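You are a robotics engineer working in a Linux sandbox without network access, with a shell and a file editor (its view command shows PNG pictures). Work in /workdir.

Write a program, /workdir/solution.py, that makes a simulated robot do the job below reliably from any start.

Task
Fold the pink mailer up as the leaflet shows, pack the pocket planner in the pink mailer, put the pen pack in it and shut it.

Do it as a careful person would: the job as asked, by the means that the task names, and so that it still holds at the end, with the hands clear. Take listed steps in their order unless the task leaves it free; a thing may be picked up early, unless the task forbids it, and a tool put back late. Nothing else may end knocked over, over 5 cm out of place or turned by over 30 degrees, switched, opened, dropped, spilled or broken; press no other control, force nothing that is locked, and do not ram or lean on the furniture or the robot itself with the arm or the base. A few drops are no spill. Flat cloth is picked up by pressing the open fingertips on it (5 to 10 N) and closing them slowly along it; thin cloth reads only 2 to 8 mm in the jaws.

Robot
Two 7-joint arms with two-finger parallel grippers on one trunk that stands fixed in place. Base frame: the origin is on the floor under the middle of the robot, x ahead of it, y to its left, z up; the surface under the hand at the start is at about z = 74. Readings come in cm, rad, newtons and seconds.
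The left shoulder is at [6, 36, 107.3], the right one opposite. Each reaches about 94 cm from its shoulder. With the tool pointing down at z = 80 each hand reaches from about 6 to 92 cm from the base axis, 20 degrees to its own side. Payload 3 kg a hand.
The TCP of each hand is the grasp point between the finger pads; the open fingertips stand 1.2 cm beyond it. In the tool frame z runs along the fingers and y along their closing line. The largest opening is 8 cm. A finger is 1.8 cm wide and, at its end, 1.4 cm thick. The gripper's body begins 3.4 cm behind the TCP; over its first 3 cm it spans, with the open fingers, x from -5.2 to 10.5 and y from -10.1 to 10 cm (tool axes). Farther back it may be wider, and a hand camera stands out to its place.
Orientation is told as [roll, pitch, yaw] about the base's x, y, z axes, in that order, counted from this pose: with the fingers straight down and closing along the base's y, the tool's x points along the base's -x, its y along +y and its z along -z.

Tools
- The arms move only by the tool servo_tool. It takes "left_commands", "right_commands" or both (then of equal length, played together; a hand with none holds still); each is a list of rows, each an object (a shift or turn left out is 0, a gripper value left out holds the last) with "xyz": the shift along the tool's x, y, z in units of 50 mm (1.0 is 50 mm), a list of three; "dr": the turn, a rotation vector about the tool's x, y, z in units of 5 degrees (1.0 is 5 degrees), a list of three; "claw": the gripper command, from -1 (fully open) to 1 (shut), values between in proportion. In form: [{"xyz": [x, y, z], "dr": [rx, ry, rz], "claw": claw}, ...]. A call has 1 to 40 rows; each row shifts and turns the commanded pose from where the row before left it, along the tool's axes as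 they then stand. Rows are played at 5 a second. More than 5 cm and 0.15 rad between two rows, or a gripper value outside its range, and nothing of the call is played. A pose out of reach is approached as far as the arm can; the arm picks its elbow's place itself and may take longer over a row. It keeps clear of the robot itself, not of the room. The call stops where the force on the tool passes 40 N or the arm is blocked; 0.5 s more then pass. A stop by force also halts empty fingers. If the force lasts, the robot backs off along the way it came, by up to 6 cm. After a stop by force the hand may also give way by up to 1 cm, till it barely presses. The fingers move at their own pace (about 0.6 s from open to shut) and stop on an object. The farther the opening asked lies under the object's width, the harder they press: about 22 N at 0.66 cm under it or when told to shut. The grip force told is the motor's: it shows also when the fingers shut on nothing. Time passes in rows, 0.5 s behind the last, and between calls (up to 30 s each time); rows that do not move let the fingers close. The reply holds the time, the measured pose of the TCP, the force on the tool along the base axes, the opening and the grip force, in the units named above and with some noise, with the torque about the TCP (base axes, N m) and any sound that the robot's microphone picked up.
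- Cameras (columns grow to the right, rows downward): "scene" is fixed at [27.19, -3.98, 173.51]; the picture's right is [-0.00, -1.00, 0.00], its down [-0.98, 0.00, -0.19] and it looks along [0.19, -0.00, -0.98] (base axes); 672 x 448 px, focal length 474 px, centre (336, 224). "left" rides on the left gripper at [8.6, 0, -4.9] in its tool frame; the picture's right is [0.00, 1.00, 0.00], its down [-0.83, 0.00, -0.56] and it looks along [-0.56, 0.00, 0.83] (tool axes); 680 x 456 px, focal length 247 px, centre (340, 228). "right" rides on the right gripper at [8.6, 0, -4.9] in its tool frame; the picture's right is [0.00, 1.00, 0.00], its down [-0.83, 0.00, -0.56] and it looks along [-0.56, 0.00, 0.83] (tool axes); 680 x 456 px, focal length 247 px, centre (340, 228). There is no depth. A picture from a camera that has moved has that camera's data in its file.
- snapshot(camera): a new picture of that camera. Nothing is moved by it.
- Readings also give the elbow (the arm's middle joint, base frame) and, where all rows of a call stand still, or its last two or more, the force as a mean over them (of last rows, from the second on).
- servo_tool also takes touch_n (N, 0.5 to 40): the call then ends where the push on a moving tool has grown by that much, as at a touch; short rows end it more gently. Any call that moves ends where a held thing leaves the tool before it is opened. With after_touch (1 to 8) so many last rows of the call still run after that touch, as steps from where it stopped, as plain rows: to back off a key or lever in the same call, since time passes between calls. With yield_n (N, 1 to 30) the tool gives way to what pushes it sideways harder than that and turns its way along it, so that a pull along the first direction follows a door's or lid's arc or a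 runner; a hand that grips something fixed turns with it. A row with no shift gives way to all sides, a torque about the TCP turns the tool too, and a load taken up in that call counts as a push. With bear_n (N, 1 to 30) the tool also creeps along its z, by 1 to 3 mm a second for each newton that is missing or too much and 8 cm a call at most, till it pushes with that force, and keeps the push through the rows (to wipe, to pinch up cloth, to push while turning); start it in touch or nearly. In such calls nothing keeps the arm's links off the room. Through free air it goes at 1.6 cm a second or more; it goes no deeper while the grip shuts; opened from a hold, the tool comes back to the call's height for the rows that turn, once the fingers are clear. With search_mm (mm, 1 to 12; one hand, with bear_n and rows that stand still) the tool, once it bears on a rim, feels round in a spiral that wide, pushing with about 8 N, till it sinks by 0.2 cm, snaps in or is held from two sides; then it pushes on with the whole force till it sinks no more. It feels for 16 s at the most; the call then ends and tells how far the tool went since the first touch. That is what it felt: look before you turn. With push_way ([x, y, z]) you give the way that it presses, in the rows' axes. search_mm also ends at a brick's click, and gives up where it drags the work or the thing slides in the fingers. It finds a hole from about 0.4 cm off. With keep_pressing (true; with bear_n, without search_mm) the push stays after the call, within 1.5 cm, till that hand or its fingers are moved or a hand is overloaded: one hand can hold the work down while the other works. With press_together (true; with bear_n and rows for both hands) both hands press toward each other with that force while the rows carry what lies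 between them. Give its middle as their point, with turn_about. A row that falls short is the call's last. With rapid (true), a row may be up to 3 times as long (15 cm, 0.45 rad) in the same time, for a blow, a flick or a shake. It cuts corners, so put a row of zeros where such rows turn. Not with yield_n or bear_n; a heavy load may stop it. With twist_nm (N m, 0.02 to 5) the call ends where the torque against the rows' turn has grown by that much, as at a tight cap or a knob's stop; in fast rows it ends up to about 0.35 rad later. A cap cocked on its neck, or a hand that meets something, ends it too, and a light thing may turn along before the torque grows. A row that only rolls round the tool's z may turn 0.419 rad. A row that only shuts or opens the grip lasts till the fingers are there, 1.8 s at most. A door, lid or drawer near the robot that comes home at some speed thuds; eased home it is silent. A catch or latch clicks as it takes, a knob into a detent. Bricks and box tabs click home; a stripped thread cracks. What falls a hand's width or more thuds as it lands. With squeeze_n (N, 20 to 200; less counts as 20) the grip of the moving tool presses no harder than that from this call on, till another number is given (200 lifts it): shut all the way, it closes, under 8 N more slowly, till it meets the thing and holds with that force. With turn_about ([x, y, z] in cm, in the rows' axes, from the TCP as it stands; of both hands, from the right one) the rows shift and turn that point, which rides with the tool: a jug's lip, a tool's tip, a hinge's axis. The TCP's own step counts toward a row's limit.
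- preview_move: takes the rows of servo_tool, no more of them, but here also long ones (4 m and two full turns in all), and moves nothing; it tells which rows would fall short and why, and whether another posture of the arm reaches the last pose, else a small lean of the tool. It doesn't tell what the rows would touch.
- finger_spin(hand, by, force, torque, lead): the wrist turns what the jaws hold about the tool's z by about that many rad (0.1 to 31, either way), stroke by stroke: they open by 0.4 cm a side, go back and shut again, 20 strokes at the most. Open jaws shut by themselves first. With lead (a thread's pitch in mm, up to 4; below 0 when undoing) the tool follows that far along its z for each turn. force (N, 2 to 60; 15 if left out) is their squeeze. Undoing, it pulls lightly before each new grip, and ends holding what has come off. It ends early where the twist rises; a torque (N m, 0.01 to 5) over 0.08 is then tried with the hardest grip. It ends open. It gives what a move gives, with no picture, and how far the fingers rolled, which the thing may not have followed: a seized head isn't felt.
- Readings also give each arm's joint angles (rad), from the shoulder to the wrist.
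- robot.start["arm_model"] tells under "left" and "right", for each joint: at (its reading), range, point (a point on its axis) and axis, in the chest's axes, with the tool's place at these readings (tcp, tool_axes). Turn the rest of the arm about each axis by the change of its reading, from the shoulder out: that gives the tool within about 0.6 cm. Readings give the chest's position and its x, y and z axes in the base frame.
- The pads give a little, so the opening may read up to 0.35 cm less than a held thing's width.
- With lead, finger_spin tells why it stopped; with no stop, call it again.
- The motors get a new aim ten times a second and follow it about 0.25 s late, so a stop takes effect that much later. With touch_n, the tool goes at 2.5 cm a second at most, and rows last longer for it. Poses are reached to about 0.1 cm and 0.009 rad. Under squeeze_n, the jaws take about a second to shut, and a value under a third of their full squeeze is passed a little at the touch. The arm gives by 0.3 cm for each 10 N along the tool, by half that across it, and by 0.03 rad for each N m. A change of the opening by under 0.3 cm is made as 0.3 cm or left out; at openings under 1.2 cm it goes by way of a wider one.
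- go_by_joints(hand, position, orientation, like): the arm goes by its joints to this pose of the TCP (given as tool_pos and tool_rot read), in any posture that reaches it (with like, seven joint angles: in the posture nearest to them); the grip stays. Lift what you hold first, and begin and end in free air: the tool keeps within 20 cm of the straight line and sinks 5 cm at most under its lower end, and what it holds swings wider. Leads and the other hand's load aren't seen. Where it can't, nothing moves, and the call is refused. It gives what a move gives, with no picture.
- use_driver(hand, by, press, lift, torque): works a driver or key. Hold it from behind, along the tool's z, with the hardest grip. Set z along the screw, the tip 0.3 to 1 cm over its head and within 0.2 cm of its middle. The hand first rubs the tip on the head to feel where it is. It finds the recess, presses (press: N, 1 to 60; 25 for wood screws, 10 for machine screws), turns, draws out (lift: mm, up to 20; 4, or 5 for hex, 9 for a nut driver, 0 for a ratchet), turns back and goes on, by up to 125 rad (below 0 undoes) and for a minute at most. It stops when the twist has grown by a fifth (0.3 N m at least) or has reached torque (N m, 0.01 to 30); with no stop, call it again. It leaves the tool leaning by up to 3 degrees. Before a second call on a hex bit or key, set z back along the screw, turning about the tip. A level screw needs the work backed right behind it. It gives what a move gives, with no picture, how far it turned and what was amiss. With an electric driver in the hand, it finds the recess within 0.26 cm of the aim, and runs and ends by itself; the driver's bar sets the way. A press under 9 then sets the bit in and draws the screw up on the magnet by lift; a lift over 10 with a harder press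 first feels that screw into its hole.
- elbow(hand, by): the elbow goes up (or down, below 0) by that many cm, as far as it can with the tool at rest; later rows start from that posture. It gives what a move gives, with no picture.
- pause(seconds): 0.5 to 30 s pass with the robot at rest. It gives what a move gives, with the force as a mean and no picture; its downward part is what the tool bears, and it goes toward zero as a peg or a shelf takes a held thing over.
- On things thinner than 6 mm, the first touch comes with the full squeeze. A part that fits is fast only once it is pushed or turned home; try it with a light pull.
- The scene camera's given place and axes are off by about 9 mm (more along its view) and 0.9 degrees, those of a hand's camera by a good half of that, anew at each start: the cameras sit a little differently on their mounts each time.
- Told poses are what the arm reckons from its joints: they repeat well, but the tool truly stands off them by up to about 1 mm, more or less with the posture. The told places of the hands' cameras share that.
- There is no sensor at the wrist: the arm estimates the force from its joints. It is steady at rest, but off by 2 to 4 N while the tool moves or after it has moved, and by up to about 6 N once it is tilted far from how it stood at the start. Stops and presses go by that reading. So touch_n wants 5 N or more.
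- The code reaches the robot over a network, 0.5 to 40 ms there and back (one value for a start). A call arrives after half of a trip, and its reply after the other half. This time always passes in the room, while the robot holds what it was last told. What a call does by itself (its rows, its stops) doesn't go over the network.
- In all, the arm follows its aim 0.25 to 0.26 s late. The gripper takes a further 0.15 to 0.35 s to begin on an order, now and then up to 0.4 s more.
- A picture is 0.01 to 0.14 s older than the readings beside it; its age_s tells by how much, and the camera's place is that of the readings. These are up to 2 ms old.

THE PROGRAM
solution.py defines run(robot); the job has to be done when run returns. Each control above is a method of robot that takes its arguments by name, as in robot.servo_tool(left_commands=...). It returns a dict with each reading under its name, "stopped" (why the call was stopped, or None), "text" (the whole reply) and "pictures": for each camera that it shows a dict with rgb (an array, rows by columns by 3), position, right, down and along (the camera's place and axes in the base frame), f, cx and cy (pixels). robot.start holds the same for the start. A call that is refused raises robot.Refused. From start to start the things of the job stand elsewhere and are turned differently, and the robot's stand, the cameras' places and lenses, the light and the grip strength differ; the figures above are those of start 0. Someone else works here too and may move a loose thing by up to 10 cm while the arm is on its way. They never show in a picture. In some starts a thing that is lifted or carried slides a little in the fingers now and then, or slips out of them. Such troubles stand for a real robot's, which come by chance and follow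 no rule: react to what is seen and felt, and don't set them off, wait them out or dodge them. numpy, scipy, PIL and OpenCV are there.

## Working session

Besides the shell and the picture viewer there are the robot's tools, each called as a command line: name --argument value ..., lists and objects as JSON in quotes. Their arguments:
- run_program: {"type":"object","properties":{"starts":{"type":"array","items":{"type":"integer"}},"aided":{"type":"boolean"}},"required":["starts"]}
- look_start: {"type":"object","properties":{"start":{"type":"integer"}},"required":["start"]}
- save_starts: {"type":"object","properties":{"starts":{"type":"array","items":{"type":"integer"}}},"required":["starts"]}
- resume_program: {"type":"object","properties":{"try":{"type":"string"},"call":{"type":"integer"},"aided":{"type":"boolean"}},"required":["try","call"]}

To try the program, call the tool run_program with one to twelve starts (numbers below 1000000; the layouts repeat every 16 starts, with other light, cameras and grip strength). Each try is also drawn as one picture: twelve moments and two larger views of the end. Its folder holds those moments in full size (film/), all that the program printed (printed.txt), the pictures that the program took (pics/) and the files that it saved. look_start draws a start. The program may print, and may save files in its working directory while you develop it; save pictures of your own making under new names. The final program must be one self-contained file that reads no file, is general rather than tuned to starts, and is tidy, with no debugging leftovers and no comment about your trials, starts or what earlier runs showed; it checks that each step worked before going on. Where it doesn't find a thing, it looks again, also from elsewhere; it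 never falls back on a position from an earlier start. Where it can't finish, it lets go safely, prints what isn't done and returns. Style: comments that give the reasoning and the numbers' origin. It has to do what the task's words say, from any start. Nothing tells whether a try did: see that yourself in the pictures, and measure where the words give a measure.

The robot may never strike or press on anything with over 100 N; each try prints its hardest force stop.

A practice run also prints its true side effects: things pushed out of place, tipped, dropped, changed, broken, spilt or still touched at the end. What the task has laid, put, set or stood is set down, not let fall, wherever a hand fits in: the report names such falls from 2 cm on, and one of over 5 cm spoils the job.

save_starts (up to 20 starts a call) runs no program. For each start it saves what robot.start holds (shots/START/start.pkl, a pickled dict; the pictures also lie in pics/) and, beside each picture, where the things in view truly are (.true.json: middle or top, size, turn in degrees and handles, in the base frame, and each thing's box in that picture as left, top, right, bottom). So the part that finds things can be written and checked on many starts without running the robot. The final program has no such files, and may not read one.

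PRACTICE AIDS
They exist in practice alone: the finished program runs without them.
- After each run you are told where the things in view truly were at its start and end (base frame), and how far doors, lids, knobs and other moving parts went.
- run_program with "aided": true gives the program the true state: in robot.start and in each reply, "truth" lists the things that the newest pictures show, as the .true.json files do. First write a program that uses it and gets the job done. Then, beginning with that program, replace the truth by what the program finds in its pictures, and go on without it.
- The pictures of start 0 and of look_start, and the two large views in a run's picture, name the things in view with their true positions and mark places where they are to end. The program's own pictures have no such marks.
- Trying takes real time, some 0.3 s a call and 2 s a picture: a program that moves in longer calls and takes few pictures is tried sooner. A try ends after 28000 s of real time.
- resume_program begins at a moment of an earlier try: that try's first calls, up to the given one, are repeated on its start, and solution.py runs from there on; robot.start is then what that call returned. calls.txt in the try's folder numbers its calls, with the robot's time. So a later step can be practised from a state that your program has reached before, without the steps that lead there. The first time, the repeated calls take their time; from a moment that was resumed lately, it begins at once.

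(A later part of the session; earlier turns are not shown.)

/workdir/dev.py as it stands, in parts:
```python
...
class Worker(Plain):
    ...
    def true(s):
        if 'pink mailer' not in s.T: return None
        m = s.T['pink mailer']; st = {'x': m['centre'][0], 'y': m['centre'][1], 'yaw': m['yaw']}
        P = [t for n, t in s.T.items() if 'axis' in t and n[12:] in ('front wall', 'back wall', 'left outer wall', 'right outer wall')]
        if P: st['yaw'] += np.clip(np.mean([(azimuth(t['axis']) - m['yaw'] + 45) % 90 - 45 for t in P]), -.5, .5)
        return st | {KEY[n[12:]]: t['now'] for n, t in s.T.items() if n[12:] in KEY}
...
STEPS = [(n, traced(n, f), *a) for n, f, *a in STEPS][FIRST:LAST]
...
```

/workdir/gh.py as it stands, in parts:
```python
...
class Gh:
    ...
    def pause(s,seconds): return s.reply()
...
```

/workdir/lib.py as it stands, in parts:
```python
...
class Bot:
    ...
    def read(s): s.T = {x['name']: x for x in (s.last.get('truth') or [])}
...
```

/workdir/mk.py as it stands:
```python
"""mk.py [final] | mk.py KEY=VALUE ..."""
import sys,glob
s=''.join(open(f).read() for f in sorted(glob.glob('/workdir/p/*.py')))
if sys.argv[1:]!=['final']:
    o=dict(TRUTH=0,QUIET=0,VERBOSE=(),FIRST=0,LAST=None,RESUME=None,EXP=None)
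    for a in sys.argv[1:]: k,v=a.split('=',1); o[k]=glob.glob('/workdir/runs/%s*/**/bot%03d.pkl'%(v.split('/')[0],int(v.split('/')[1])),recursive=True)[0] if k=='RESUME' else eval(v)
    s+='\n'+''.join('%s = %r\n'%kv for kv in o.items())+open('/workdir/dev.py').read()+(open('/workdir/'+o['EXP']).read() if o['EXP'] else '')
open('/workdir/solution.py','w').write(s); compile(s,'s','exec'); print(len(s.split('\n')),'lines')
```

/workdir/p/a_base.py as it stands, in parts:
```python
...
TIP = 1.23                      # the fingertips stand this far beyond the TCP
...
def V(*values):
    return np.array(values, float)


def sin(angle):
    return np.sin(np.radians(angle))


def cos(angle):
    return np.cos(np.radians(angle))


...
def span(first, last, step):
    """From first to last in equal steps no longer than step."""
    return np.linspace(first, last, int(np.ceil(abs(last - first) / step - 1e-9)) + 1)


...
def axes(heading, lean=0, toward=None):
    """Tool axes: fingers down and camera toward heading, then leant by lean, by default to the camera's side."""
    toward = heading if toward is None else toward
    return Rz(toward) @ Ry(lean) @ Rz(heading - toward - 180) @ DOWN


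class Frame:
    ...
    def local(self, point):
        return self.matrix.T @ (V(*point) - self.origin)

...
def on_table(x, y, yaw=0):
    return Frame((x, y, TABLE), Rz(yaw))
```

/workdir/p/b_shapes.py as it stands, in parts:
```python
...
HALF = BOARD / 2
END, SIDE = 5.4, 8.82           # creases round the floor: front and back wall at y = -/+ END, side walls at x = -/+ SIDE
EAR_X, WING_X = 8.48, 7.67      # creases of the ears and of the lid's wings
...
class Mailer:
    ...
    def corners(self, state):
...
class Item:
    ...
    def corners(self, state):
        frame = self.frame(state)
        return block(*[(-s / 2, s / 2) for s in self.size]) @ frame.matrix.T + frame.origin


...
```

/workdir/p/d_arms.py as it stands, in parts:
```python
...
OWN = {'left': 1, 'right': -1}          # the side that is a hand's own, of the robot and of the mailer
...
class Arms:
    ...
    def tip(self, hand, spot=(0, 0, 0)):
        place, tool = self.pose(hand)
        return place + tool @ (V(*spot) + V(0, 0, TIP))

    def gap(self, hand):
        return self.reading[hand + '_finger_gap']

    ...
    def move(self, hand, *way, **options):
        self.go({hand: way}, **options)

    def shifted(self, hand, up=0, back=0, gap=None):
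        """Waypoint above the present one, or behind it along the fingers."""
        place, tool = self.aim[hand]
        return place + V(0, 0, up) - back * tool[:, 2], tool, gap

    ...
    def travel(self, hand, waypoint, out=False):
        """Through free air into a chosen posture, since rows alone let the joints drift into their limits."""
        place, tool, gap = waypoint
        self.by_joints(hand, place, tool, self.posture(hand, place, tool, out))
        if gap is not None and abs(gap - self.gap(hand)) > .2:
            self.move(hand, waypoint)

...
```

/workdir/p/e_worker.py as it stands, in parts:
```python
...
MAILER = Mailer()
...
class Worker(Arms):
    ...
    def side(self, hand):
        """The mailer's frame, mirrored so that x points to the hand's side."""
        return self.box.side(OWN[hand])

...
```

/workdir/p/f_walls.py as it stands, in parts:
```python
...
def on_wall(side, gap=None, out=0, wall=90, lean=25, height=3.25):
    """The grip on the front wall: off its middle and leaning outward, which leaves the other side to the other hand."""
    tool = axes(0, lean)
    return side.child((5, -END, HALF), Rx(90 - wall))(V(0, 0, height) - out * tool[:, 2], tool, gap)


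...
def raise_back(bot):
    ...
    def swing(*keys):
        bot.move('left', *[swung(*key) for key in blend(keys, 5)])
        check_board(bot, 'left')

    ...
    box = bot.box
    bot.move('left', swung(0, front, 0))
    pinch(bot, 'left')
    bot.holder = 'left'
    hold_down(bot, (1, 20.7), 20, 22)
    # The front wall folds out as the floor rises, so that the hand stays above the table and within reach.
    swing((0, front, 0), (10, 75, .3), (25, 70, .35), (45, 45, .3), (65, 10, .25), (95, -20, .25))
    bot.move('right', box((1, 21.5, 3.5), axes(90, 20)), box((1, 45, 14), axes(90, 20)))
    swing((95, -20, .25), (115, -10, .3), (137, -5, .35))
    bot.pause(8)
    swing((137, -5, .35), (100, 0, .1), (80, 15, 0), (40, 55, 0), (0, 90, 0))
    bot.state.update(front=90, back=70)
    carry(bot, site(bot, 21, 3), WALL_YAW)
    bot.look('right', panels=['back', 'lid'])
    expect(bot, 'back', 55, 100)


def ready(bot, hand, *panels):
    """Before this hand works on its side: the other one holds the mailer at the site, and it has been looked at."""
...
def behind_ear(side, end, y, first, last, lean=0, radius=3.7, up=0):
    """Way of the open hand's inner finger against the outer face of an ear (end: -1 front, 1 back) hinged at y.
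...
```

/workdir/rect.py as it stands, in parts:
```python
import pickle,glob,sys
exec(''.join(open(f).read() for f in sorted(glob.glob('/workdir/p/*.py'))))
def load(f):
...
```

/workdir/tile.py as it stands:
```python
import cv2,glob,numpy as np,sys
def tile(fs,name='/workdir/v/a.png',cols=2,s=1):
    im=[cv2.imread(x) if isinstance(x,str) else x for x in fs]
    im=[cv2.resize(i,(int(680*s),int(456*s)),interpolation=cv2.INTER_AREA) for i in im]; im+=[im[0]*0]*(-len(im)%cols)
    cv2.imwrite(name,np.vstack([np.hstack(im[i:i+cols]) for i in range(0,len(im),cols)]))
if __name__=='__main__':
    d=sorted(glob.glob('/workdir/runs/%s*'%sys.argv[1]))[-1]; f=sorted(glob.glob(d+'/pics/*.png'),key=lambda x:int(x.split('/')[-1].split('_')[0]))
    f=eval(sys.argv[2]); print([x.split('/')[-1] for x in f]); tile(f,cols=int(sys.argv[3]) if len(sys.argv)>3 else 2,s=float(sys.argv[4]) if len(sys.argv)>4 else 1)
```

```bash
cd /workdir; python - <<'E'
s=open('p/f_walls.py').read()
s=s.replace("""    swing((95, -20, .25), (115, -10, .3), (137, -5, .35))
    bot.pause(8)
    swing((137, -5, .35), (100, 0, .1),""","""    swing((95, -20, .25), (115, -10, .3), (137, -10, .35), (163, -30, .35))
    bot.pause(8)
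    swing((163, -30, .35), (137, -10, .3), (100, 0, .1),""")
open('p/f_walls.py','w').write(s)
E
python gh.py "[0,13]" 3; python mk.py TRUTH=1 QUIET=1 "VERBOSE=('back wall',)" FIRST=2 LAST=3 RESUME=079_start13/110
```

```text
0 raising the front wall 14-49 r-tray:0.1@21 blank-leaf:2@23 lj4:0@25
0 calls 67
13 raising the front wall 14-64 arms:2.1@55
13 calls 81
1330 lines
```

resume_program --try "079_start13" --call 110 --aided true

```text
start 13: the program ran to its end; ended at 531 s after 186 calls; force stops 1, the hardest at 40 N; side effects: none; picture: runs/085_start13/film.png
truly, at the start (base frame, cm): pink mailer middle [60.6, 17.1, 74.1], turned -110.0 degrees; pocket planner middle [56.0, -29.6, 75.2], turned -71.0 degrees; pink mailer inside top [61.0, 17.0, 74.3], turned -110.0 degrees; pen pack middle [65.3, -26.7, 75.2], turned -76.0 degrees; pink mailer front wall middle [52.8, 19.9, 74.1], turned to 0.0 degrees (shut 90.0, open 0.0); order tray middle [60.6, -28.2, 74.5], turned -73.0 degrees; pink mailer right front ear middle [49.3, 9.6, 74.1], turned to -0.0 degrees (shut 90.0, open 0.0); pink mailer left front ear middle [56.5, 30.1, 74.1], turned to -0.0 degrees (shut 90.0, open 0.0); pink mailer right outer wall middle [56.7, 6.0, 74.1], turned to -0.0 degrees (shut 90.0, open 0.0); pink mailer left outer wall middle [64.6, 28.3, 74.1], turned to -0.0 degrees (shut 90.0, open 0.0); pink mailer back wall middle [68.5, 14.3, 74.1], turned to -0.0 degrees (shut 90.0, open 0.0); pink mailer right wall top middle [55.6, 2.9, 74.1], turned to 0.0 degrees (shut 90.0, open 0.0); pink mailer left wall top middle [65.7, 31.3, 74.1], turned to 0.0 degrees (shut 90.0, open 0.0); pink mailer right back ear middle [64.8, 4.1, 74.1],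 turned to 0.0 degrees (shut 90.0, open 0.0); pink mailer left back ear middle [72.0, 24.6, 74.1], turned to 0.0 degrees (shut 90.0, open 0.0); pink mailer right inner wall middle [54.5, -0.1, 74.1], turned to 0.0 degrees (shut 90.0, open 0.0)
truly, at the end (base frame, cm): pink mailer middle [55.2, 18.8, 74.1], turned -170.0 degrees; pocket planner middle [56.0, -29.6, 75.2], turned -71.0 degrees; pink mailer inside top [55.2, 18.4, 74.3], turned -170.0 degrees; pink mailer right lid wing middle [46.6, 10.6, 85.1], turned to 1.0 degrees (shut 90.0, open 0.0); pink mailer tuck flap middle [56.2, 13.0, 92.9], turned to 0.6 degrees (shut 90.0, open 0.0); pink mailer left lid wing middle [66.0, 14.1, 85.1], turned to 0.1 degrees (shut 90.0, open 0.0); pink mailer lid middle [56.3, 12.3, 85.1], turned to 20.2 degrees (shut 90.0, open 0.0); pink mailer left front ear middle [64.5, 28.4, 75.6], turned to -1.6 degrees (shut 90.0, open 0.0); pink mailer right back ear middle [45.5, 10.8, 76.9], turned to 0.8 degrees (shut 90.0, open 0.0); pink mailer left inner wall middle [73.2, 22.0, 74.2], turned to 0.1 degrees (shut 90.0, open 0.0); pink mailer left wall top middle [70.0, 21.4, 74.2], turned to -0.1 degrees (shut 90.0, open 0.0); pink mailer left outer wall middle [66.8, 20.8, 74.2], turned to 0.1 degrees (shut 90.0, open 0.0); pink mailer left back ear middle [66.9, 14.6, 76.9], turned to 0.1 degrees (shut 90.0, open 0.0); pink mailer back wall middle [56.2, 12.7, 77.0], turned to 74.6 degrees (shut 90.0, open 0.0); pink mailer front wall middle [53.8, 26.5, 75.7], turned to 31.3 degrees (shut 90.0, open 0.0); pink mailer right wall top middle [40.3, 16.1, 74.2], turned to -0.0 degrees (shut 90.0, open 0.0)
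truly, parts that move: pink mailer front wall turns from 90 (shut) to 0 (open) degrees: 0 at the start, -49.5 to 122.5 on the way, 31.3 at the end; pink mailer right front ear turns from 90 (shut) to 0 (open) degrees: -0 at the start, -0 to 0.1 on the way, 0.1 at the end; pink mailer left front ear turns from 90 (shut) to 0 (open) degrees: -0 at the start, -1.6 to 0.1 on the way, -1.6 at the end; pink mailer right outer wall turns from 90 (shut) to 0 (open) degrees: -0 at the start, -0.9 to 0.6 on the way, 0 at the end; pink mailer left outer wall turns from 90 (shut) to 0 (open) degrees: -0 at the start, -0 to 1.7 on the way, 0.1 at the end; pink mailer back wall turns from 90 (shut) to 0 (open) degrees: -0 at the start, -0 to 141.4 on the way, 74.6 at the end; pink mailer right wall top turns from 90 (shut) to 0 (open) degrees: 0 at the start, 0 to 0 on the way, -0 at the end; pink mailer left wall top turns from 90 (shut) to 0 (open) degrees: 0 at the start, -0.1 to 0 on the way, -0.1 at the end
2.0] F[-1 -0 1] g0.00 R[8.3 52.8 30.0] F[-1 1 -2] g7.99 M[-0.3 3.8 0.1] 12 t0 
   #254 L[18.2 -4.6 27.5] F[-3 0 1] g7.96 R[8.3 52.8 30.0] F[-1 1 -1] g7.99 M[-0.3 3.8 0.1] 12 t0 
   #259 L[-14.6 -7.2 11.9] F[-1 -0 -1] g0.00 R[18.4 46.3 30.0] F[-0 1 -0] g7.99 M[0.0 0.0 0.1] 0 t0 
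   #261 L[-14.6 -7.2 12.0] F[-2 -1 1] g0.00 R[8.8 22.7 12.0] F[1 1 -1] g0.00 M[0.0 0.0 0.1] 0 t0 
   #264 L[-14.6 -7.2 0.8] F[-0 -0 -1] g0.00 R[8.9 22.7 0.8] F[0 1 -1] g0.00 M[0.0 0.0 0.1] 0 t0 
   #265 L[-14.6 -7.2 0.1] F[-2 -0 2] g0.00 R[8.9 22.7 0.1] F[-0 1 -1] g0.00 M[0.0 0.0 0.1] 0 t0 
   #266 L[-16.3 -7.8 0.1] F[-1 1 0] g0.00 R[12.7 16.7 0.2] F[2 0 -1] g0.00 M[0.1 -0.0 0.1] 0 t0 
   #267 L[-17.4 -8.6 0.3] F[-1 1 1] g0.00 R[13.9 17.4 0.4] F[2 -0 -2] g0.00 M[0.1 -0.0 0.1] 0 t0 
   #268 L[-17.4 -8.6 12.0] F[-2 1 3] g0.00 R[14.0 17.4 12.0] F[3 2 -1] g0.00 M[0.1 -0.0 0.1] 0 t0 
   #271 L[-15.6 -8.2 12.0] F[-3 -0 1] g0.00 R[8.3 52.8 30.0] F[0 2 -1] g7.99 M[-0.2 3.8 0.1] 12 t0 
   #276 L[18.2 -4.6 27.5] F[-0 -2 0] g7.99 R[8.3 52.8 30.0] F[-0 3 -2] g7.99 M[-0.2 3.8 0.1] 12 t0 
   #281 L[-14.6 -7.2 12.0] F[-2 -1 1] g0.00 R[18.8 46.0 30.0] F[1 2 -1] g7.99 M[0.0 0.0 0.1] -0 t0 
   #283 L[-14.6 -7.2 12.0] F[-0 0 2] g0.00 R[8.9 22.7 12.0] F[-1 2 -0] g0.00 M[0.0 0.0 0.1] -0 t0 
   #286 L[-14.6 -7.2 0.9] F[-1 -0 2] g0.00 R[8.8 22.7 0.8] F[1 1 -1] g0.00 M[0.0 0.0 0.1] -0 t0 
   #287 L[-14.6 -7.2 0.1] F[-1 0 -0] g0.00 R[8.9 22.7 0.1] F[3 1 -1] g0.00 M[0.0 0.0 0.1] -0 t0 
   #288 L[-16.5 -7.6 0.2] F[-1 1 0] g0.00 R[12.9 16.5 0.2] F[0 2 -1] g0.00 M[-0.0 -0.1 0.1] -0 t0 
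   #289 L[-17.7 -8.4 0.4] F[-0 2 3] g0.00 R[14.1 17.3 0.4] F[0 2 -1] g0.00 M[-0.0 -0.1 0.1] -0 t0 
   #290 L[-17.6 -8.4 12.1] F[-0 -0 2] g0.00 R[14.1 17.2 12.0] F[1 0 -0] g0.00 M[-0.0 -0.1 0.1] -0 t0 
raising the back wall #157-290 
Trouble while raising the back wall: the blank does not come to the site.
   #291 L[-15.6 -8.2 12.0] F[0 -1 2] g2.01 R[9.8 23.6 12.0] F[1 1 -0] g0.00 M[-0.2 3.7 0.1] 12 t0 
   #292 L[-15.6 -8.2 18.9] F[-2 1 1] g2.01 R[9.8 23.6 12.0] F[0 1 -0] g0.00 M[-0.2 3.7 0.1] 12 t0 
   #293 L[-15.6 -8.2 25.0] F[0 -0 1] g2.01 R[9.8 23.6 12.0] F[0 1 -0] g0.00 M[-0.2 3.7 0.1] 12 t0 
   #294 L[-15.6 -8.2 25.1] F[-0 -1 1] g2.01 R[9.8 23.6 12.0] F[0 1 -0] g2.01 M[-0.2 3.7 0.1] 12 t0 
   #295 L[-15.6 -8.2 25.1] F[0 -0 3] g2.01 R[9.9 23.7 19.0] F[-1 2 -2] g2.01 M[-0.2 3.7 0.1] 12 t0 
   #296 L[-15.6 -8.2 25.1] F[-1 -1 1] g2.01 R[9.9 23.7 25.0] F[-0 1 -0] g2.01 M[-0.2 3.7 0.1] 12 t0 
Not done: raising the back wall, end.
```

```bash
cd /workdir; head -24 runs/085*/printed.txt | cut -c1-230; python tile.py 085_start13 "f[:12]" 4 0.5 2>&1 | tail -1
```

```text
   #116 L[6.8 -9.2 9.8] F[-0 -1 2] g4.01 R[3.0 25.0 15.0] F[1 0 1] g7.99 M[0.0 0.0 0.2] 0 t0 F=68
   #118 L[5.0 -6.3 2.4] F[-0 -1 2] g4.01 R[3.0 25.0 15.0] F[1 -0 0] g7.99 M[0.0 0.0 0.2] 0 t0 
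   #119 L[5.0 -6.3 2.4] F[-1 -0 1] g0.27 R[3.0 25.0 15.0] F[1 -1 0] g7.99 M[0.0 0.0 0.2] 0 t0 
   #120 L[5.0 -6.3 2.4] F[-1 1 2] g0.27 R[1.0 20.8 1.4] F[3 1 2] g5.98 M[0.1 -0.0 0.2] 0 t0 
   #121 L[5.0 -6.3 2.4] F[-2 -2 2] g0.27 R[1.0 20.7 0.6] F[7 5 21] g6.02 M[0.1 -0.0 0.2] 0 t0 
   #122 L[5.0 5.6 13.3] F[-0 -4 8] g0.27 R[0.9 20.7 0.6] F[6 6 20] g6.02 M[0.1 5.8 5.5] 0 t94 F=-19 B=94
   #123 L[5.0 5.6 13.3] F[0 -3 6] g0.27 R[1.1 44.9 14.0] F[2 1 -0] g5.98 M[0.0 5.8 5.5] 0 t94 
   #124 L[5.1 17.3 5.2] F[-1 2 8] g0.27 R[1.0 45.0 14.0] F[2 1 0] g5.98 M[0.0 10.3 3.8] 0 t177 F=-49 B=141 b+=-8 L=42
   #126 L[5.0 -5.4 2.7] F[-2 -0 4] g0.27 R[1.0 45.0 14.0] F[3 -0 0] g5.98 M[0.1 0.1 0.2] 0 t1 F=88 B=71 b+=0 L=20
  NOTE 127 the left forearm leant on something, up to 7 N
   #127 L[-5.3 1.9 2.9] F[-1 5 4] g0.51 R[1.0 45.0 14.0] F[2 -0 0] g5.98 M[-1.6 8.2 0.4] -73 t1 B=67 L=25
raising the back wall #111-127 
Trouble while raising the back wall: the left hand does not hold the board.
  NOTE 128 the left forearm leant on something, up to 6 N
   #128 L[-5.4 1.9 2.9] F[-2 0 1] g2.48 R[1.0 45.0 14.0] F[2 -0 -0] g5.98 M[-0.2 9.2 0.8] -70 t7 F=43 L=22
   #129 L[-5.0 0.2 9.5] F[-1 -1 2] g2.48 R[1.0 45.0 14.0] F[2 -1 -0] g5.98 M[-0.5 8.6 0.1] -70 t0 F=35 B=73
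   #130 L[-5.0 0.2 24.9] F[-2 -0 1] g2.48 R[1.0 45.0 14.0] F[1 -0 0] g5.98 M[-0.5 8.6 0.1] -70 t0 
   #131 L[-5.0 0.2 25.0] F[-2 -0 2] g2.48 R[1.0 45.0 14.0] F[1 -0 0] g7.99 M[-0.5 8.6 0.1] -70 t0 
   #132 L[-5.0 0.2 25.0] F[-1 -1 1] g2.48 R[0.9 47.4 20.6] F[-0 -1 0] g7.99 M[-0.5 8.6 0.1] -70 t0 
   #133 L[-5.0 0.2 25.0] F[-3 0 2] g2.48 R[1.0 47.3 24.9] F[-0 1 0] g7.99 M[-0.5 8.6 0.1] -70 t0 
   #136 L[18.1 -4.6 27.5] F[-0 -2 2] g7.99 R[9.5 52.3 30.0] F[-2 2 0] g7.99 M[-0.5 8.6 0.1] -70 t0 
   #141 L[14.6 -7.2 12.0] F[1 -1 1] g0.00 R[-37.5 24.4 30.0] F[-3 -1 -1] g7.99 M[0.0 0.0 0.1] -0 t0 
   #144 L[14.6 -7.2 12.0] F[0 -0 -0] g0.00 R[-8.8 22.7 12.0] F[-1 1 -1] g0.00 M[0.0 0.0 0.1] -0 t0 
   #147 L[14.6 -7.2 0.9] F[-1 -1 1] g0.00 R[-8.8 22.7 0.9] F[-1 3 -1] g0.00 M[0.0 0.0 0.1] -0 t0 
['137_left.png', '140_left.png', '145_right.png', '169_left.png', '178_left.png', '179_right.png', '201_left.png', '210_left.png', '211_right.png', '226_left.png', '234_left.png', '235_right.png']
```

```bash
cd /workdir; cp f_walls_old.py p/f_walls.py; cat > x1.py <<'E'
def latch_side(bot, hand, side):
    def at(x, height, gap=None, swivel=0): return side((x, 0, height), axes(-90 + swivel), gap)
    def work(tag, *way, **o):
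        c = bot.clicks; bot.move(hand, *way, loose=True, **o); t = bot.true(); p = side.local(bot.tip(hand)); F = side.matrix.T @ bot.reading[hand + '_wrist_force']; s = OWN[hand]
        print('%s x%.2f z%.2f F%.0f,%.0f g%.1f O%.0f T%.0f I%.0f B%.0f m%.2f' % (tag, p[0], p[2], F[0], F[2], bot.gap(hand), t['outer', s], t['top', s], t['inner', s], t['back'], side.local(bot.T['pink mailer']['centre'])[0]), 'STOP' * bool(bot.reading['stopped']))
    work('0', bot.shifted(hand))
    work('a', at(7.9, 2.8, 3.6), at(7.9, 2.7, 3), at(7.9, 2.6, 2.3), step=.3, hold=1)
    work('press', at(7.9, .9), step=.3, hold=5)
    work('up', at(7.9, 2.2), step=.3)
    work('pinch', at(8.3, 2.2, 1.5), at(8.48, 2.2, .9), step=.15, hold=4)
    work('press', at(8.48, .7), step=.3, hold=5)
    print('clicks', bot.clicks)
    raise SystemError
E
python mk.py TRUTH=1 QUIET=1 FIRST=9 LAST=10 RESUME=079_start0/200 "EXP='x1.py'"
```

```text
1343 lines
```

resume_program --try "079_start0" --call 200 --aided true

```text
start 0: the program ran to its end; ended at 445 s after 30 calls; force stops 0; side effects: order box front is still touched; order box left side is still touched; order box left inner is still touched; picture: runs/086_start0/film.png
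truly, at the start (base frame, cm): pink mailer middle [50.2, 11.2, 74.1], turned 143.0 degrees; pocket planner middle [39.5, -23.7, 75.2], turned -91.0 degrees; pink mailer inside top [49.9, 10.8, 74.3], turned 143.0 degrees; pen pack middle [49.3, -24.3, 75.2], turned -96.0 degrees; pink mailer front wall middle [55.2, 17.8, 74.1], turned to 0.0 degrees (shut 90.0, open 0.0); pink mailer left front ear middle [63.8, 11.1, 74.1], turned to -0.0 degrees (shut 90.0, open 0.0); pink mailer right front ear middle [46.5, 24.3, 74.1], turned to -0.0 degrees (shut 90.0, open 0.0); pink mailer left outer wall middle [59.5, 4.0, 74.1], turned to -0.0 degrees (shut 90.0, open 0.0); pink mailer right outer wall middle [40.8, 18.3, 74.1], turned to -0.0 degrees (shut 90.0, open 0.0); pink mailer left wall top middle [62.2, 2.0, 74.1], turned to 0.0 degrees (shut 90.0, open 0.0); mailer leaflet middle [83.9, 8.0, 87.3], turned -87.0 degrees; pink mailer right wall top middle [38.2, 20.3, 74.1], turned to 0.0 degrees (shut 90.0, open 0.0); pink mailer back wall middle [45.1, 4.5, 74.1], turned to -0.0 degrees (shut 90.0, open 0.0); order tray middle [44.3, -24.0, 74.5], turned -93.0 degrees; pink mailer left inner wall middle [64.7, 0.0, 74.1], turned to 0.0 degrees (shut 90.0, open 0.0); pink mailer left back ear middle [53.8, -2.0, 74.1], turned to 0.0 degrees (shut 90.0, open 0.0)
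truly, at the end (base frame, cm): pink mailer middle [51.7, 14.9, 74.2], turned 96.0 degrees; pocket planner middle [39.5, -23.7, 75.2], turned -91.0 degrees; pink mailer inside top [51.3, 14.9, 74.3], turned 96.0 degrees; pen pack middle [49.3, -24.3, 75.2], turned -96.0 degrees; pink mailer left outer wall middle [52.7, 6.1, 77.1], turned to 90.4 degrees (shut 90.0, open 0.0); pink mailer left inner wall middle [52.6, 6.8, 77.3], turned to 100.4 degrees (shut 90.0, open 0.0); pink mailer left front ear middle [55.6, 6.8, 77.0], turned to 90.0 degrees (shut 90.0, open 0.0); pink mailer left wall top middle [52.6, 6.5, 80.1], turned to 79.9 degrees (shut 90.0, open 0.0); pink mailer left back ear middle [49.6, 6.1, 77.0], turned to 90.0 degrees (shut 90.0, open 0.0); pink mailer front wall middle [57.1, 15.5, 77.1], turned to 89.9 degrees (shut 90.0, open 0.0); pink mailer right inner wall middle [50.8, 23.0, 77.2], turned to 91.0 degrees (shut 90.0, open 0.0); pink mailer right wall top middle [50.7, 23.4, 80.1], turned to 88.3 degrees (shut 90.0, open 0.0); pink mailer right outer wall middle [50.7, 23.7, 77.2], turned to 89.5 degrees (shut 90.0, open 0.0); pink mailer right back ear middle [47.7, 23.0, 77.1], turned to 89.5 degrees (shut 90.0, open 0.0); pink mailer back wall middle [46.3, 14.3, 77.1], turned to 88.6 degrees (shut 90.0, open 0.0); pink mailer left lid wing middle [47.0, 4.4, 85.3], turned to -4.0 degrees (shut 90.0, open 0.0)
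truly, parts that move: pink mailer front wall turns from 90 (shut) to 0 (open) degrees: 0 at the start, -20.1 to 121.2 on the way, 89.9 at the end; pink mailer left front ear turns from 90 (shut) to 0 (open) degrees: -0 at the start, -0 to 162 on the way, 90 at the end; pink mailer right front ear turns from 90 (shut) to 0 (open) degrees: -0 at the start, -0 to 161.2 on the way, 89.5 at the end; pink mailer left outer wall turns from 90 (shut) to 0 (open) degrees: -0 at the start, -0 to 90.4 on the way, 90.4 at the end; pink mailer right outer wall turns from 90 (shut) to 0 (open) degrees: -0 at the start, -1.1 to 90.5 on the way, 89.5 at the end; pink mailer left wall top turns from 90 (shut) to 0 (open) degrees: 0 at the start, 0 to 99 on the way, 79.9 at the end; pink mailer right wall top turns from 90 (shut) to 0 (open) degrees: 0 at the start, -0.1 to 89.6 on the way, 88.3 at the end; pink mailer back wall turns from 90 (shut) to 0 (open) degrees: -0 at the start, -0 to 136.7 on the way, 88.6 at the end
0 x7.92 z3.23 F-1,1 g3.6 O90 T99 I46 B88 m0.00 
a x7.86 z2.67 F1,1 g2.2 O90 T99 I60 B88 m-0.10 
press x7.73 z1.51 F0,13 g2.5 O89 T98 I62 B88 m0.00 
up x7.81 z2.17 F-1,-5 g2.5 O89 T97 I63 B88 m0.10 
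pinch x8.47 z2.20 F2,-1 g1.0 O90 T77 I103 B88 m0.00 
  NOTE 230 heard: click, click
press x8.40 z1.82 F7,25 g0.9 O90 T80 I100 B89 m-0.10 
clicks 2
folding the right side wall #201-230 f-=90 F=90 b-=90 O-=90 T-=80 B=89 W-=-4 f+=90 I-=100 I+=91 T+=88 O+=90 b+=90
```

```bash
cd /workdir; grep -n "HP" -B3 -A6 kin.py | head -50
```

```text
31-    T+=[(P[5]+n*k,4.6) for k in (4,8.4)]+[(P[5]+n*9.5+u*k,3.3) for k in (5,10)]+[(P[5]+n*7+u*15,3.5)]+[(P[5]+u*k,5.5) for k in (21,26,32,39)]
32-    return np.array([t[0] for t in T]),np.array([t[1] for t in T])
33-def _grid(x,y,h): return [(a,b,1.23-c) for a in x for b in y for c in h]
34:HP=np.array(_grid((-2,2),np.linspace(-10,10,11),(5,8,11))+_grid((-5.2,),(-1.8,1.8),(5.7,7.5,9.4))+_grid((8,10.8),(-1.4,1.4),(5.9,8.7))+_grid((4,6),(0,),(9,11))+_grid((-1,1),(-3,0,3),(0,2.5))+_grid((-3.2,3.2),(-3.2,3.2),(13,)))
35-def clearance(KL,KR):
36:    (cl,rl),(cr,rr)=balls(KL,-1),balls(KR,1); hl,hr=HP@KL[1].T+KL[0],HP@KR[1].T+KR[0]
37-    return min((cdist(cl,cr)-rl[:,None]-rr).min(),(cdist(hl,cr)-rr).min(),(cdist(hr,cl)-rl).min()),cdist(hl,hr).min(),min((cl[:,2]-rl).min(),(cr[:,2]-rr).min())-74
38-R0 = np.diag([-1., 1., -1.])
39-class Ghost:
40-    """kinematics only"""
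41-    def __init__(s,c=(52,22),yaw=180,ang={}):
42-        s.arm={h:Arm(h) for h in ('left','right')}; s.q={h:a.q0 for h,a in s.arm.items()}; s.cmd={h:a.fk(a.q0)[:2] for h,a in s.arm.items()}
```

```bash
cd /workdir; cat > x2.py <<'E'
def sb(bot, hand):
    side, tool = ready(bot, hand), axes(0, 25)
    def tell(tag): t = bot.true(); print(tag, 'B%.1f L%.1f F%.0f' % (t['back'], t['lid'], t['front']), side.matrix.T @ bot.reading[hand + '_wrist_force'], 't', bot.T['pink mailer']['tilt'], bot.reading['time_s'])
    bot.travel(hand, side((15, 3, 18), tool, 0))
    bot.move(hand, side((15, 16, 19), tool), side((6, 16, 19), tool)); tell('start')
    for hold in (0, 10, 30, 60):
        bot.move(hand, side((6, 3, 19), tool), step=1.5); tell('in')
        for _ in range(int(np.ceil(hold / 30))): bot.pause(min(30, hold))
        bot.move(hand, side((6, 12, 19), tool), step=.6); tell('out %d' % hold)
    bot.pause(20); tell('later')
    raise SystemError
STEPS[0] = ('sb', sb, 'left')
E
python mk.py TRUTH=1 QUIET=1 FIRST=7 LAST=8 RESUME=079_start13/190 "EXP='x2.py'"
```

```text
1342 lines
```

resume_program --try "079_start13" --call 190 --aided true

```text
start 13: the program ran to its end; ended at 529 s after 30 calls; force stops 0; side effects: order box front is still touched; picture: runs/087_start13/film.png
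truly, at the start (base frame, cm): pink mailer middle [60.6, 17.1, 74.1], turned -110.0 degrees; pocket planner middle [56.0, -29.6, 75.2], turned -71.0 degrees; pink mailer inside top [61.0, 17.0, 74.3], turned -110.0 degrees; pen pack middle [65.3, -26.7, 75.2], turned -76.0 degrees; pink mailer front wall middle [52.8, 19.9, 74.1], turned to 0.0 degrees (shut 90.0, open 0.0); order tray middle [60.6, -28.2, 74.5], turned -73.0 degrees; pink mailer right front ear middle [49.3, 9.6, 74.1], turned to -0.0 degrees (shut 90.0, open 0.0); pink mailer left front ear middle [56.5, 30.1, 74.1], turned to -0.0 degrees (shut 90.0, open 0.0); pink mailer right outer wall middle [56.7, 6.0, 74.1], turned to -0.0 degrees (shut 90.0, open 0.0); pink mailer left outer wall middle [64.6, 28.3, 74.1], turned to -0.0 degrees (shut 90.0, open 0.0); pink mailer back wall middle [68.5, 14.3, 74.1], turned to -0.0 degrees (shut 90.0, open 0.0); pink mailer right wall top middle [55.6, 2.9, 74.1], turned to 0.0 degrees (shut 90.0, open 0.0); pink mailer left wall top middle [65.7, 31.3, 74.1], turned to 0.0 degrees (shut 90.0, open 0.0); pink mailer right back ear middle [64.8, 4.1, 74.1], turned to 0.0 degrees (shut 90.0, open 0.0); pink mailer left back ear middle [72.0, 24.6, 74.1], turned to 0.0 degrees (shut 90.0, open 0.0); pink mailer right inner wall middle [54.5, -0.1, 74.1], turned to 0.0 degrees (shut 90.0, open 0.0)
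truly, at the end (base frame, cm): pink mailer middle [54.7, 14.9, 74.4], turned 98.0 degrees; pink mailer inside top [54.3, 14.9, 74.5], turned 98.0 degrees; pink mailer left front ear middle [58.9, 7.0, 77.1], turned to 93.3 degrees (shut 90.0, open 0.0); pink mailer front wall middle [60.1, 15.6, 77.4], turned to 88.8 degrees (shut 90.0, open 0.0); pink mailer tuck flap middle [45.9, 13.3, 93.0], turned to 1.5 degrees (shut 90.0, open 0.0); pink mailer left outer wall middle [56.3, 3.2, 74.2], turned to 1.3 degrees (shut 90.0, open 0.0); pink mailer left back ear middle [52.2, 5.9, 77.4], turned to 89.4 degrees (shut 90.0, open 0.0); pink mailer right lid wing middle [45.9, 23.4, 85.5], turned to -1.1 degrees (shut 90.0, open 0.0); pink mailer lid middle [47.3, 13.7, 85.3], turned to 1.3 degrees (shut 90.0, open 0.0); pink mailer back wall middle [48.8, 14.1, 77.2], turned to 78.8 degrees (shut 90.0, open 0.0); pink mailer right front ear middle [56.7, 23.5, 77.5], turned to 93.0 degrees (shut 90.0, open 0.0); pink mailer left inner wall middle [57.1, -3.2, 74.2], turned to 0.0 degrees (shut 90.0, open 0.0); pink mailer left lid wing middle [48.3, 3.9, 85.1], turned to -6.9 degrees (shut 90.0, open 0.0); pink mailer right back ear middle [50.0, 22.8, 77.8], turned to 89.6 degrees (shut 90.0, open 0.0); pink mailer right outer wall middle [53.2, 26.6, 74.7], turned to 0.2 degrees (shut 90.0, open 0.0); pink mailer right wall top middle [52.7, 29.9, 74.7], turned to -0.0 degrees (shut 90.0, open 0.0)
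truly, parts that move: pink mailer front wall turns from 90 (shut) to 0 (open) degrees: 0 at the start, -20.1 to 89.4 on the way, 88.8 at the end; pink mailer right front ear turns from 90 (shut) to 0 (open) degrees: -0 at the start, -0 to 160.8 on the way, 93 at the end; pink mailer left front ear turns from 90 (shut) to 0 (open) degrees: -0 at the start, -0 to 161.4 on the way, 93.3 at the end; pink mailer right outer wall turns from 90 (shut) to 0 (open) degrees: -0 at the start, -1.2 to 0.8 on the way, 0.2 at the end; pink mailer left outer wall turns from 90 (shut) to 0 (open) degrees: -0 at the start, -0 to 1.7 on the way, 1.3 at the end; pink mailer back wall turns from 90 (shut) to 0 (open) degrees: -0 at the start, -0 to 136.8 on the way, 78.8 at the end; pink mailer right wall top turns from 90 (shut) to 0 (open) degrees: 0 at the start, 0 to 0 on the way, -0 at the end; pink mailer left wall top turns from 90 (shut) to 0 (open) degrees: 0 at the start, -0.1 to 0.2 on the way, 0.2 at the end
start B72.8 L-0.3 F88 [ 0.58 -1.6   2.5 ] t 1 385.3
in B90.8 L10.1 F88 [0.31 2.89 3.1 ] t 1 387.6
out 0 B78.7 L1.3 F89 [ 0.36 -2.47  2.  ] t 1 391.1
in B90.4 L10.6 F88 [3.76 4.42 3.6 ] t 1 392.8
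out 10 B78.7 L1.3 F89 [-0.32 -1.57  0.1 ] t 1 406.9
in B89.7 L11.6 F88 [4.2  3.24 0.7 ] t 1 408.6
out 30 B78.8 L1.3 F89 [ 0.07 -0.92  0.3 ] t 1 442.6
in B90.1 L10.9 F88 [2.99 2.61 4.4 ] t 2 444.3
out 60 B78.8 L1.4 F89 [-0.75  0.41  0.5 ] t 1 508.9
later B78.8 L1.3 F89 [-0.74  0.51  0.6 ] t 1 529.4
```

```bash
cd /workdir; cat > cl.py <<'E'
import glob
for f in sorted(glob.glob('/workdir/p/*.py')): exec(open(f).read())
np.set_printoptions(precision=1,suppress=True,linewidth=200)
def boxes(gap):
    B={'palm':((-2,2),(-10.05,10.05),(4.6,11)),'back':((-5.2,0),(-1.8,1.8),(5.7,9.4)),'cam':((8,10.8),(-1.4,1.4),(5.9,8.7)),'brk':((0,9),(-1.4,1.4),(8,11)),'wrist':((-4,4),(-4,4),(11,25))}
    B['f+']=((-.9,.9),(gap/2,gap/2+1.4),(0,4.6)); B['f-']=((-.9,.9),(-gap/2-1.4,-gap/2),(0,4.6))
    B['s+']=((-1.1,1.1),(gap/2+.3,gap/2+2.5),(3.2,4.6)); B['s-']=((-1.1,1.1),(-gap/2-2.5,-gap/2-.3),(3.2,4.6))
    return {k:np.array(v,float) for k,v in B.items()}
def panel_pts(state,names=None,step=.35):
    C=MAILER.corners(state); out={}
    for n,f in zip(MAILER.panels,MAILER.faces[::2]):
        if names and n not in names: continue
        P=(C[f]+C[f+len(f)][::-1])/2; c=P.mean(0)
        E=np.vstack([np.linspace(a,b,int(np.linalg.norm(b-a)/step)+2) for a,b in zip(P,np.roll(P,1,0))])
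        out[n]=np.vstack([c+(E-c)*t for t in (1,.85,.7,.5,.3,.1)])
    return out
def hand_pts(wp,gap):
    P=[]
    for b in boxes(gap).values():
        g=np.stack(np.meshgrid(*[span(lo,hi,.7) for lo,hi in b]),-1).reshape(-1,3); g=g[(np.abs(g[:,:,None]-b)<1e-6).any((1,2))]; P.append(g)
    P=np.vstack(P); P[:,2]=TIP-P[:,2]; return P@wp[1].T+wp[0]
def dist(wp,gap,P,skip=()):
    L=(P-wp[0])@wp[1]; L[:,2]=TIP-L[:,2]; out={}
    for k,b in boxes(gap).items():
        if k in skip: continue
        d=np.maximum(b[:,0]-L,L-b[:,1]); out[k]=(np.linalg.norm(np.maximum(d,0),axis=1)+np.minimum(d.max(1),0)).min()
    k=min(out,key=out.get); return out[k],k
E
cat > o4.py <<'E'
exec(open('cl.py').read())
side=on_table(0,0,0); H=hand_pts(on_wall(side.side(-1)),.27)
def fork(angle,B,heading,lean,gap,z=3.2,r=3.6):
    hinge=END+z/np.tan(np.radians(B)); tool=axes(heading,lean)
    along,inward=V(cos(angle),-sin(angle),0),V(-sin(angle),-cos(angle),0)
    return side(V(EAR_X,hinge,z)+r*along-HALF*inward,tool,gap,V(0,-gap/2,0))
print(fork(0,87,0,35,4)[1][:,1])
for B in (87,):
  for angle in (0,15,30,45,60,72,85):
    st={'x':0,'y':0,'yaw':0,'front':90,'back':B,('back ear',1):angle}; Q=panel_pts(st,['lid',('wing',1),'back','front',('front ear',1),('back ear',1)]); res=[]
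    for heading in range(0,-95,-10):
      for lean in (15,25,35):
        for gap in (3,4.5,6,8):
            if abs(heading+angle)>45: continue
            w=fork(angle,B,heading,lean,gap); d={k:dist(w,gap,P,skip=('f-','f+') if k==('back ear',1) else ()) for k,P in Q.items()}; d['holder']=dist(w,gap,H); d['table']=(hand_pts(w,gap)[:,2].min()-74.3,'')
            k=min(d,key=lambda k:d[k][0]); res.append((round(d[k][0],1),heading,lean,gap,k,d[k][1]))
    res.sort(key=lambda r:-r[0]); print(B,angle,*['%.1f h%d l%d g%.1f %s %s|'%r for r in res[:6]])
E
python o4.py
```

```text
[ 0. -1. -0.]
87 0 1.5 h0 l35 g8.0 table | 1.4 h0 l35 g6.0 ('wing', 1) back| 1.3 h-10 l35 g6.0 ('wing', 1) back| 1.0 h-20 l35 g6.0 ('front ear', 1) palm| 0.8 h-10 l35 g8.0 ('front ear', 1) s+| 0.8 h-30 l25 g8.0 ('wing', 1) palm|
87 15 1.5 h0 l35 g4.5 table | 1.5 h0 l35 g6.0 table | 1.5 h-10 l35 g4.5 ('wing', 1) back| 1.5 h-10 l35 g6.0 table | 1.2 h-20 l35 g4.5 ('front ear', 1) palm| 1.2 h-20 l35 g6.0 ('front ear', 1) palm|
87 30 1.5 h0 l35 g3.0 ('wing', 1) palm| 1.5 h0 l35 g4.5 ('wing', 1) palm| 1.5 h0 l35 g6.0 ('wing', 1) palm| 1.5 h-10 l35 g3.0 table | 1.5 h-10 l35 g4.5 table | 1.1 h-20 l35 g3.0 ('front ear', 1) palm|
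87 45 1.4 h-10 l35 g3.0 ('wing', 1) palm| 1.3 h-10 l35 g4.5 ('front ear', 1) s+| 1.3 h-80 l35 g3.0 ('front ear', 1) brk| 1.3 h-80 l35 g4.5 ('front ear', 1) brk| 1.2 h-80 l35 g6.0 front brk| 1.1 h-70 l25 g6.0 front palm|
87 60 1.5 h-80 l35 g3.0 front palm| 1.3 h-80 l35 g4.5 front palm| 1.2 h-80 l25 g4.5 ('wing', 1) back| 1.2 h-90 l35 g3.0 front brk| 1.1 h-80 l25 g3.0 ('wing', 1) back| 1.1 h-90 l25 g3.0 ('wing', 1) back|
87 72 1.4 h-80 l25 g3.0 ('wing', 1) back| 1.2 h-80 l35 g3.0 front palm| 1.1 h-60 l15 g6.0 holder palm| 0.9 h-50 l15 g4.5 ('wing', 1) palm| 0.9 h-60 l15 g4.5 ('wing', 1) back| 0.9 h-80 l25 g4.5 holder palm|
87 85 1.0 h-60 l15 g4.5 holder palm| 0.9 h-80 l25 g3.0 holder palm| 0.9 h-80 l35 g3.0 holder palm| 0.8 h-70 l25 g3.0 front palm| 0.7 h-60 l15 g3.0 ('wing', 1) back| 0.6 h-40 l25 g3.0 front palm|
```

```bash
cd /workdir; cat > o4.py <<'E'
exec(open('cl.py').read())
side=on_table(0,0,0); H=hand_pts(on_wall(side.side(-1)),.27)
def ear_point(B,angle,r,z):
    return V(EAR_X+r*cos(angle)+HALF*sin(angle),END+z/np.tan(np.radians(B))-r*sin(angle)+HALF*cos(angle),z)
def rep(tag,w,gap,st):
    Q=panel_pts(st,['lid',('wing',1),'back','front',('front ear',1),('back ear',1)])
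    d={k:dist(w,gap,P,skip=('f-','f+') if k==('back ear',1) else ()) for k,P in Q.items()}; d['holder']=dist(w,gap,H); d['table']=(hand_pts(w,gap)[:,2].min()-74.3,'')
    print(tag,*['%s:%s %.1f'%(k if isinstance(k,str) else k[0],v[1],v[0]) for k,v in sorted(d.items(),key=lambda kv:kv[1][0])[:3]])
for B in (91,):
  for angle in (-14,0,20,40,55,65,75):
    st={'x':0,'y':0,'yaw':0,'front':90,'back':B,('back ear',1):max(0,angle)}; gap=np.interp(angle,(0,40),(7,4))
    rep('fork %d'%angle,side(ear_point(B,angle,np.interp(angle,(0,40),(3,3.9)),2.7),axes(0,35),gap,V(-.9,-gap/2,0)),gap,st)
  for angle in (15,30,60,90,120,140,160):
    st={'x':0,'y':0,'yaw':0,'front':90,'back':B,('back ear',1):max(35,angle)}
    for lean in (20,30): rep('behind %d l%d'%(angle,lean),behind_ear(side,1,END+2.6/np.tan(np.radians(B)),angle,angle,lean,3.8)[0],8,st)
E
python o4.py
```

```text
fork -14 table: 0.5 wing:back 0.7 back ear:s- 1.5
fork 0 table: 0.5 back ear:s- 1.0 wing:back 1.4
fork 20 table: 0.5 back ear:s- 1.5 wing:back 1.8
fork 40 table: 0.5 back ear:s- 1.9 front ear:s+ 2.1
fork 55 table: 0.5 front ear:s+ 1.3 wing:palm 2.0
fork 65 table: 0.5 front ear:s+ 0.8 wing:palm 1.5
fork 75 table: 0.5 front ear:s+ 0.5 wing:palm 1.0
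behind 15 l20 wing:palm -0.4 lid:palm -0.4 back ear:s+ -0.0
behind 15 l30 back ear:s+ -0.1 wing:palm 0.3 lid:palm 0.3
behind 30 l20 back ear:s+ 0.2 wing:palm 0.4 lid:palm 0.4
behind 30 l30 back ear:s+ 0.3 wing:palm 1.3 lid:palm 1.3
behind 60 l20 back ear:s+ 0.7 wing:back 1.6 table: 2.0
behind 60 l30 back ear:s+ 1.0 table: 1.9 wing:back 2.0
behind 90 l20 wing:back 0.8 back ear:s+ 1.1 table: 2.0
behind 90 l30 back ear:s+ 1.3 table: 1.9 wing:back 2.0
behind 120 l20 wing:back 0.8 back ear:s+ 1.4 table: 2.0
behind 120 l30 back ear:s+ 1.7 table: 1.9 front ear:brk 2.0
behind 140 l20 wing:back 0.4 back ear:s+ 1.6 lid:back 1.7
behind 140 l30 wing:back 1.6 front ear:brk 1.7 table: 1.9
behind 160 l20 wing:back -0.5 lid:back 0.6 front ear:cam 1.2
behind 160 l30 wing:back 0.7 lid:back 0.9 front:brk 1.0
```

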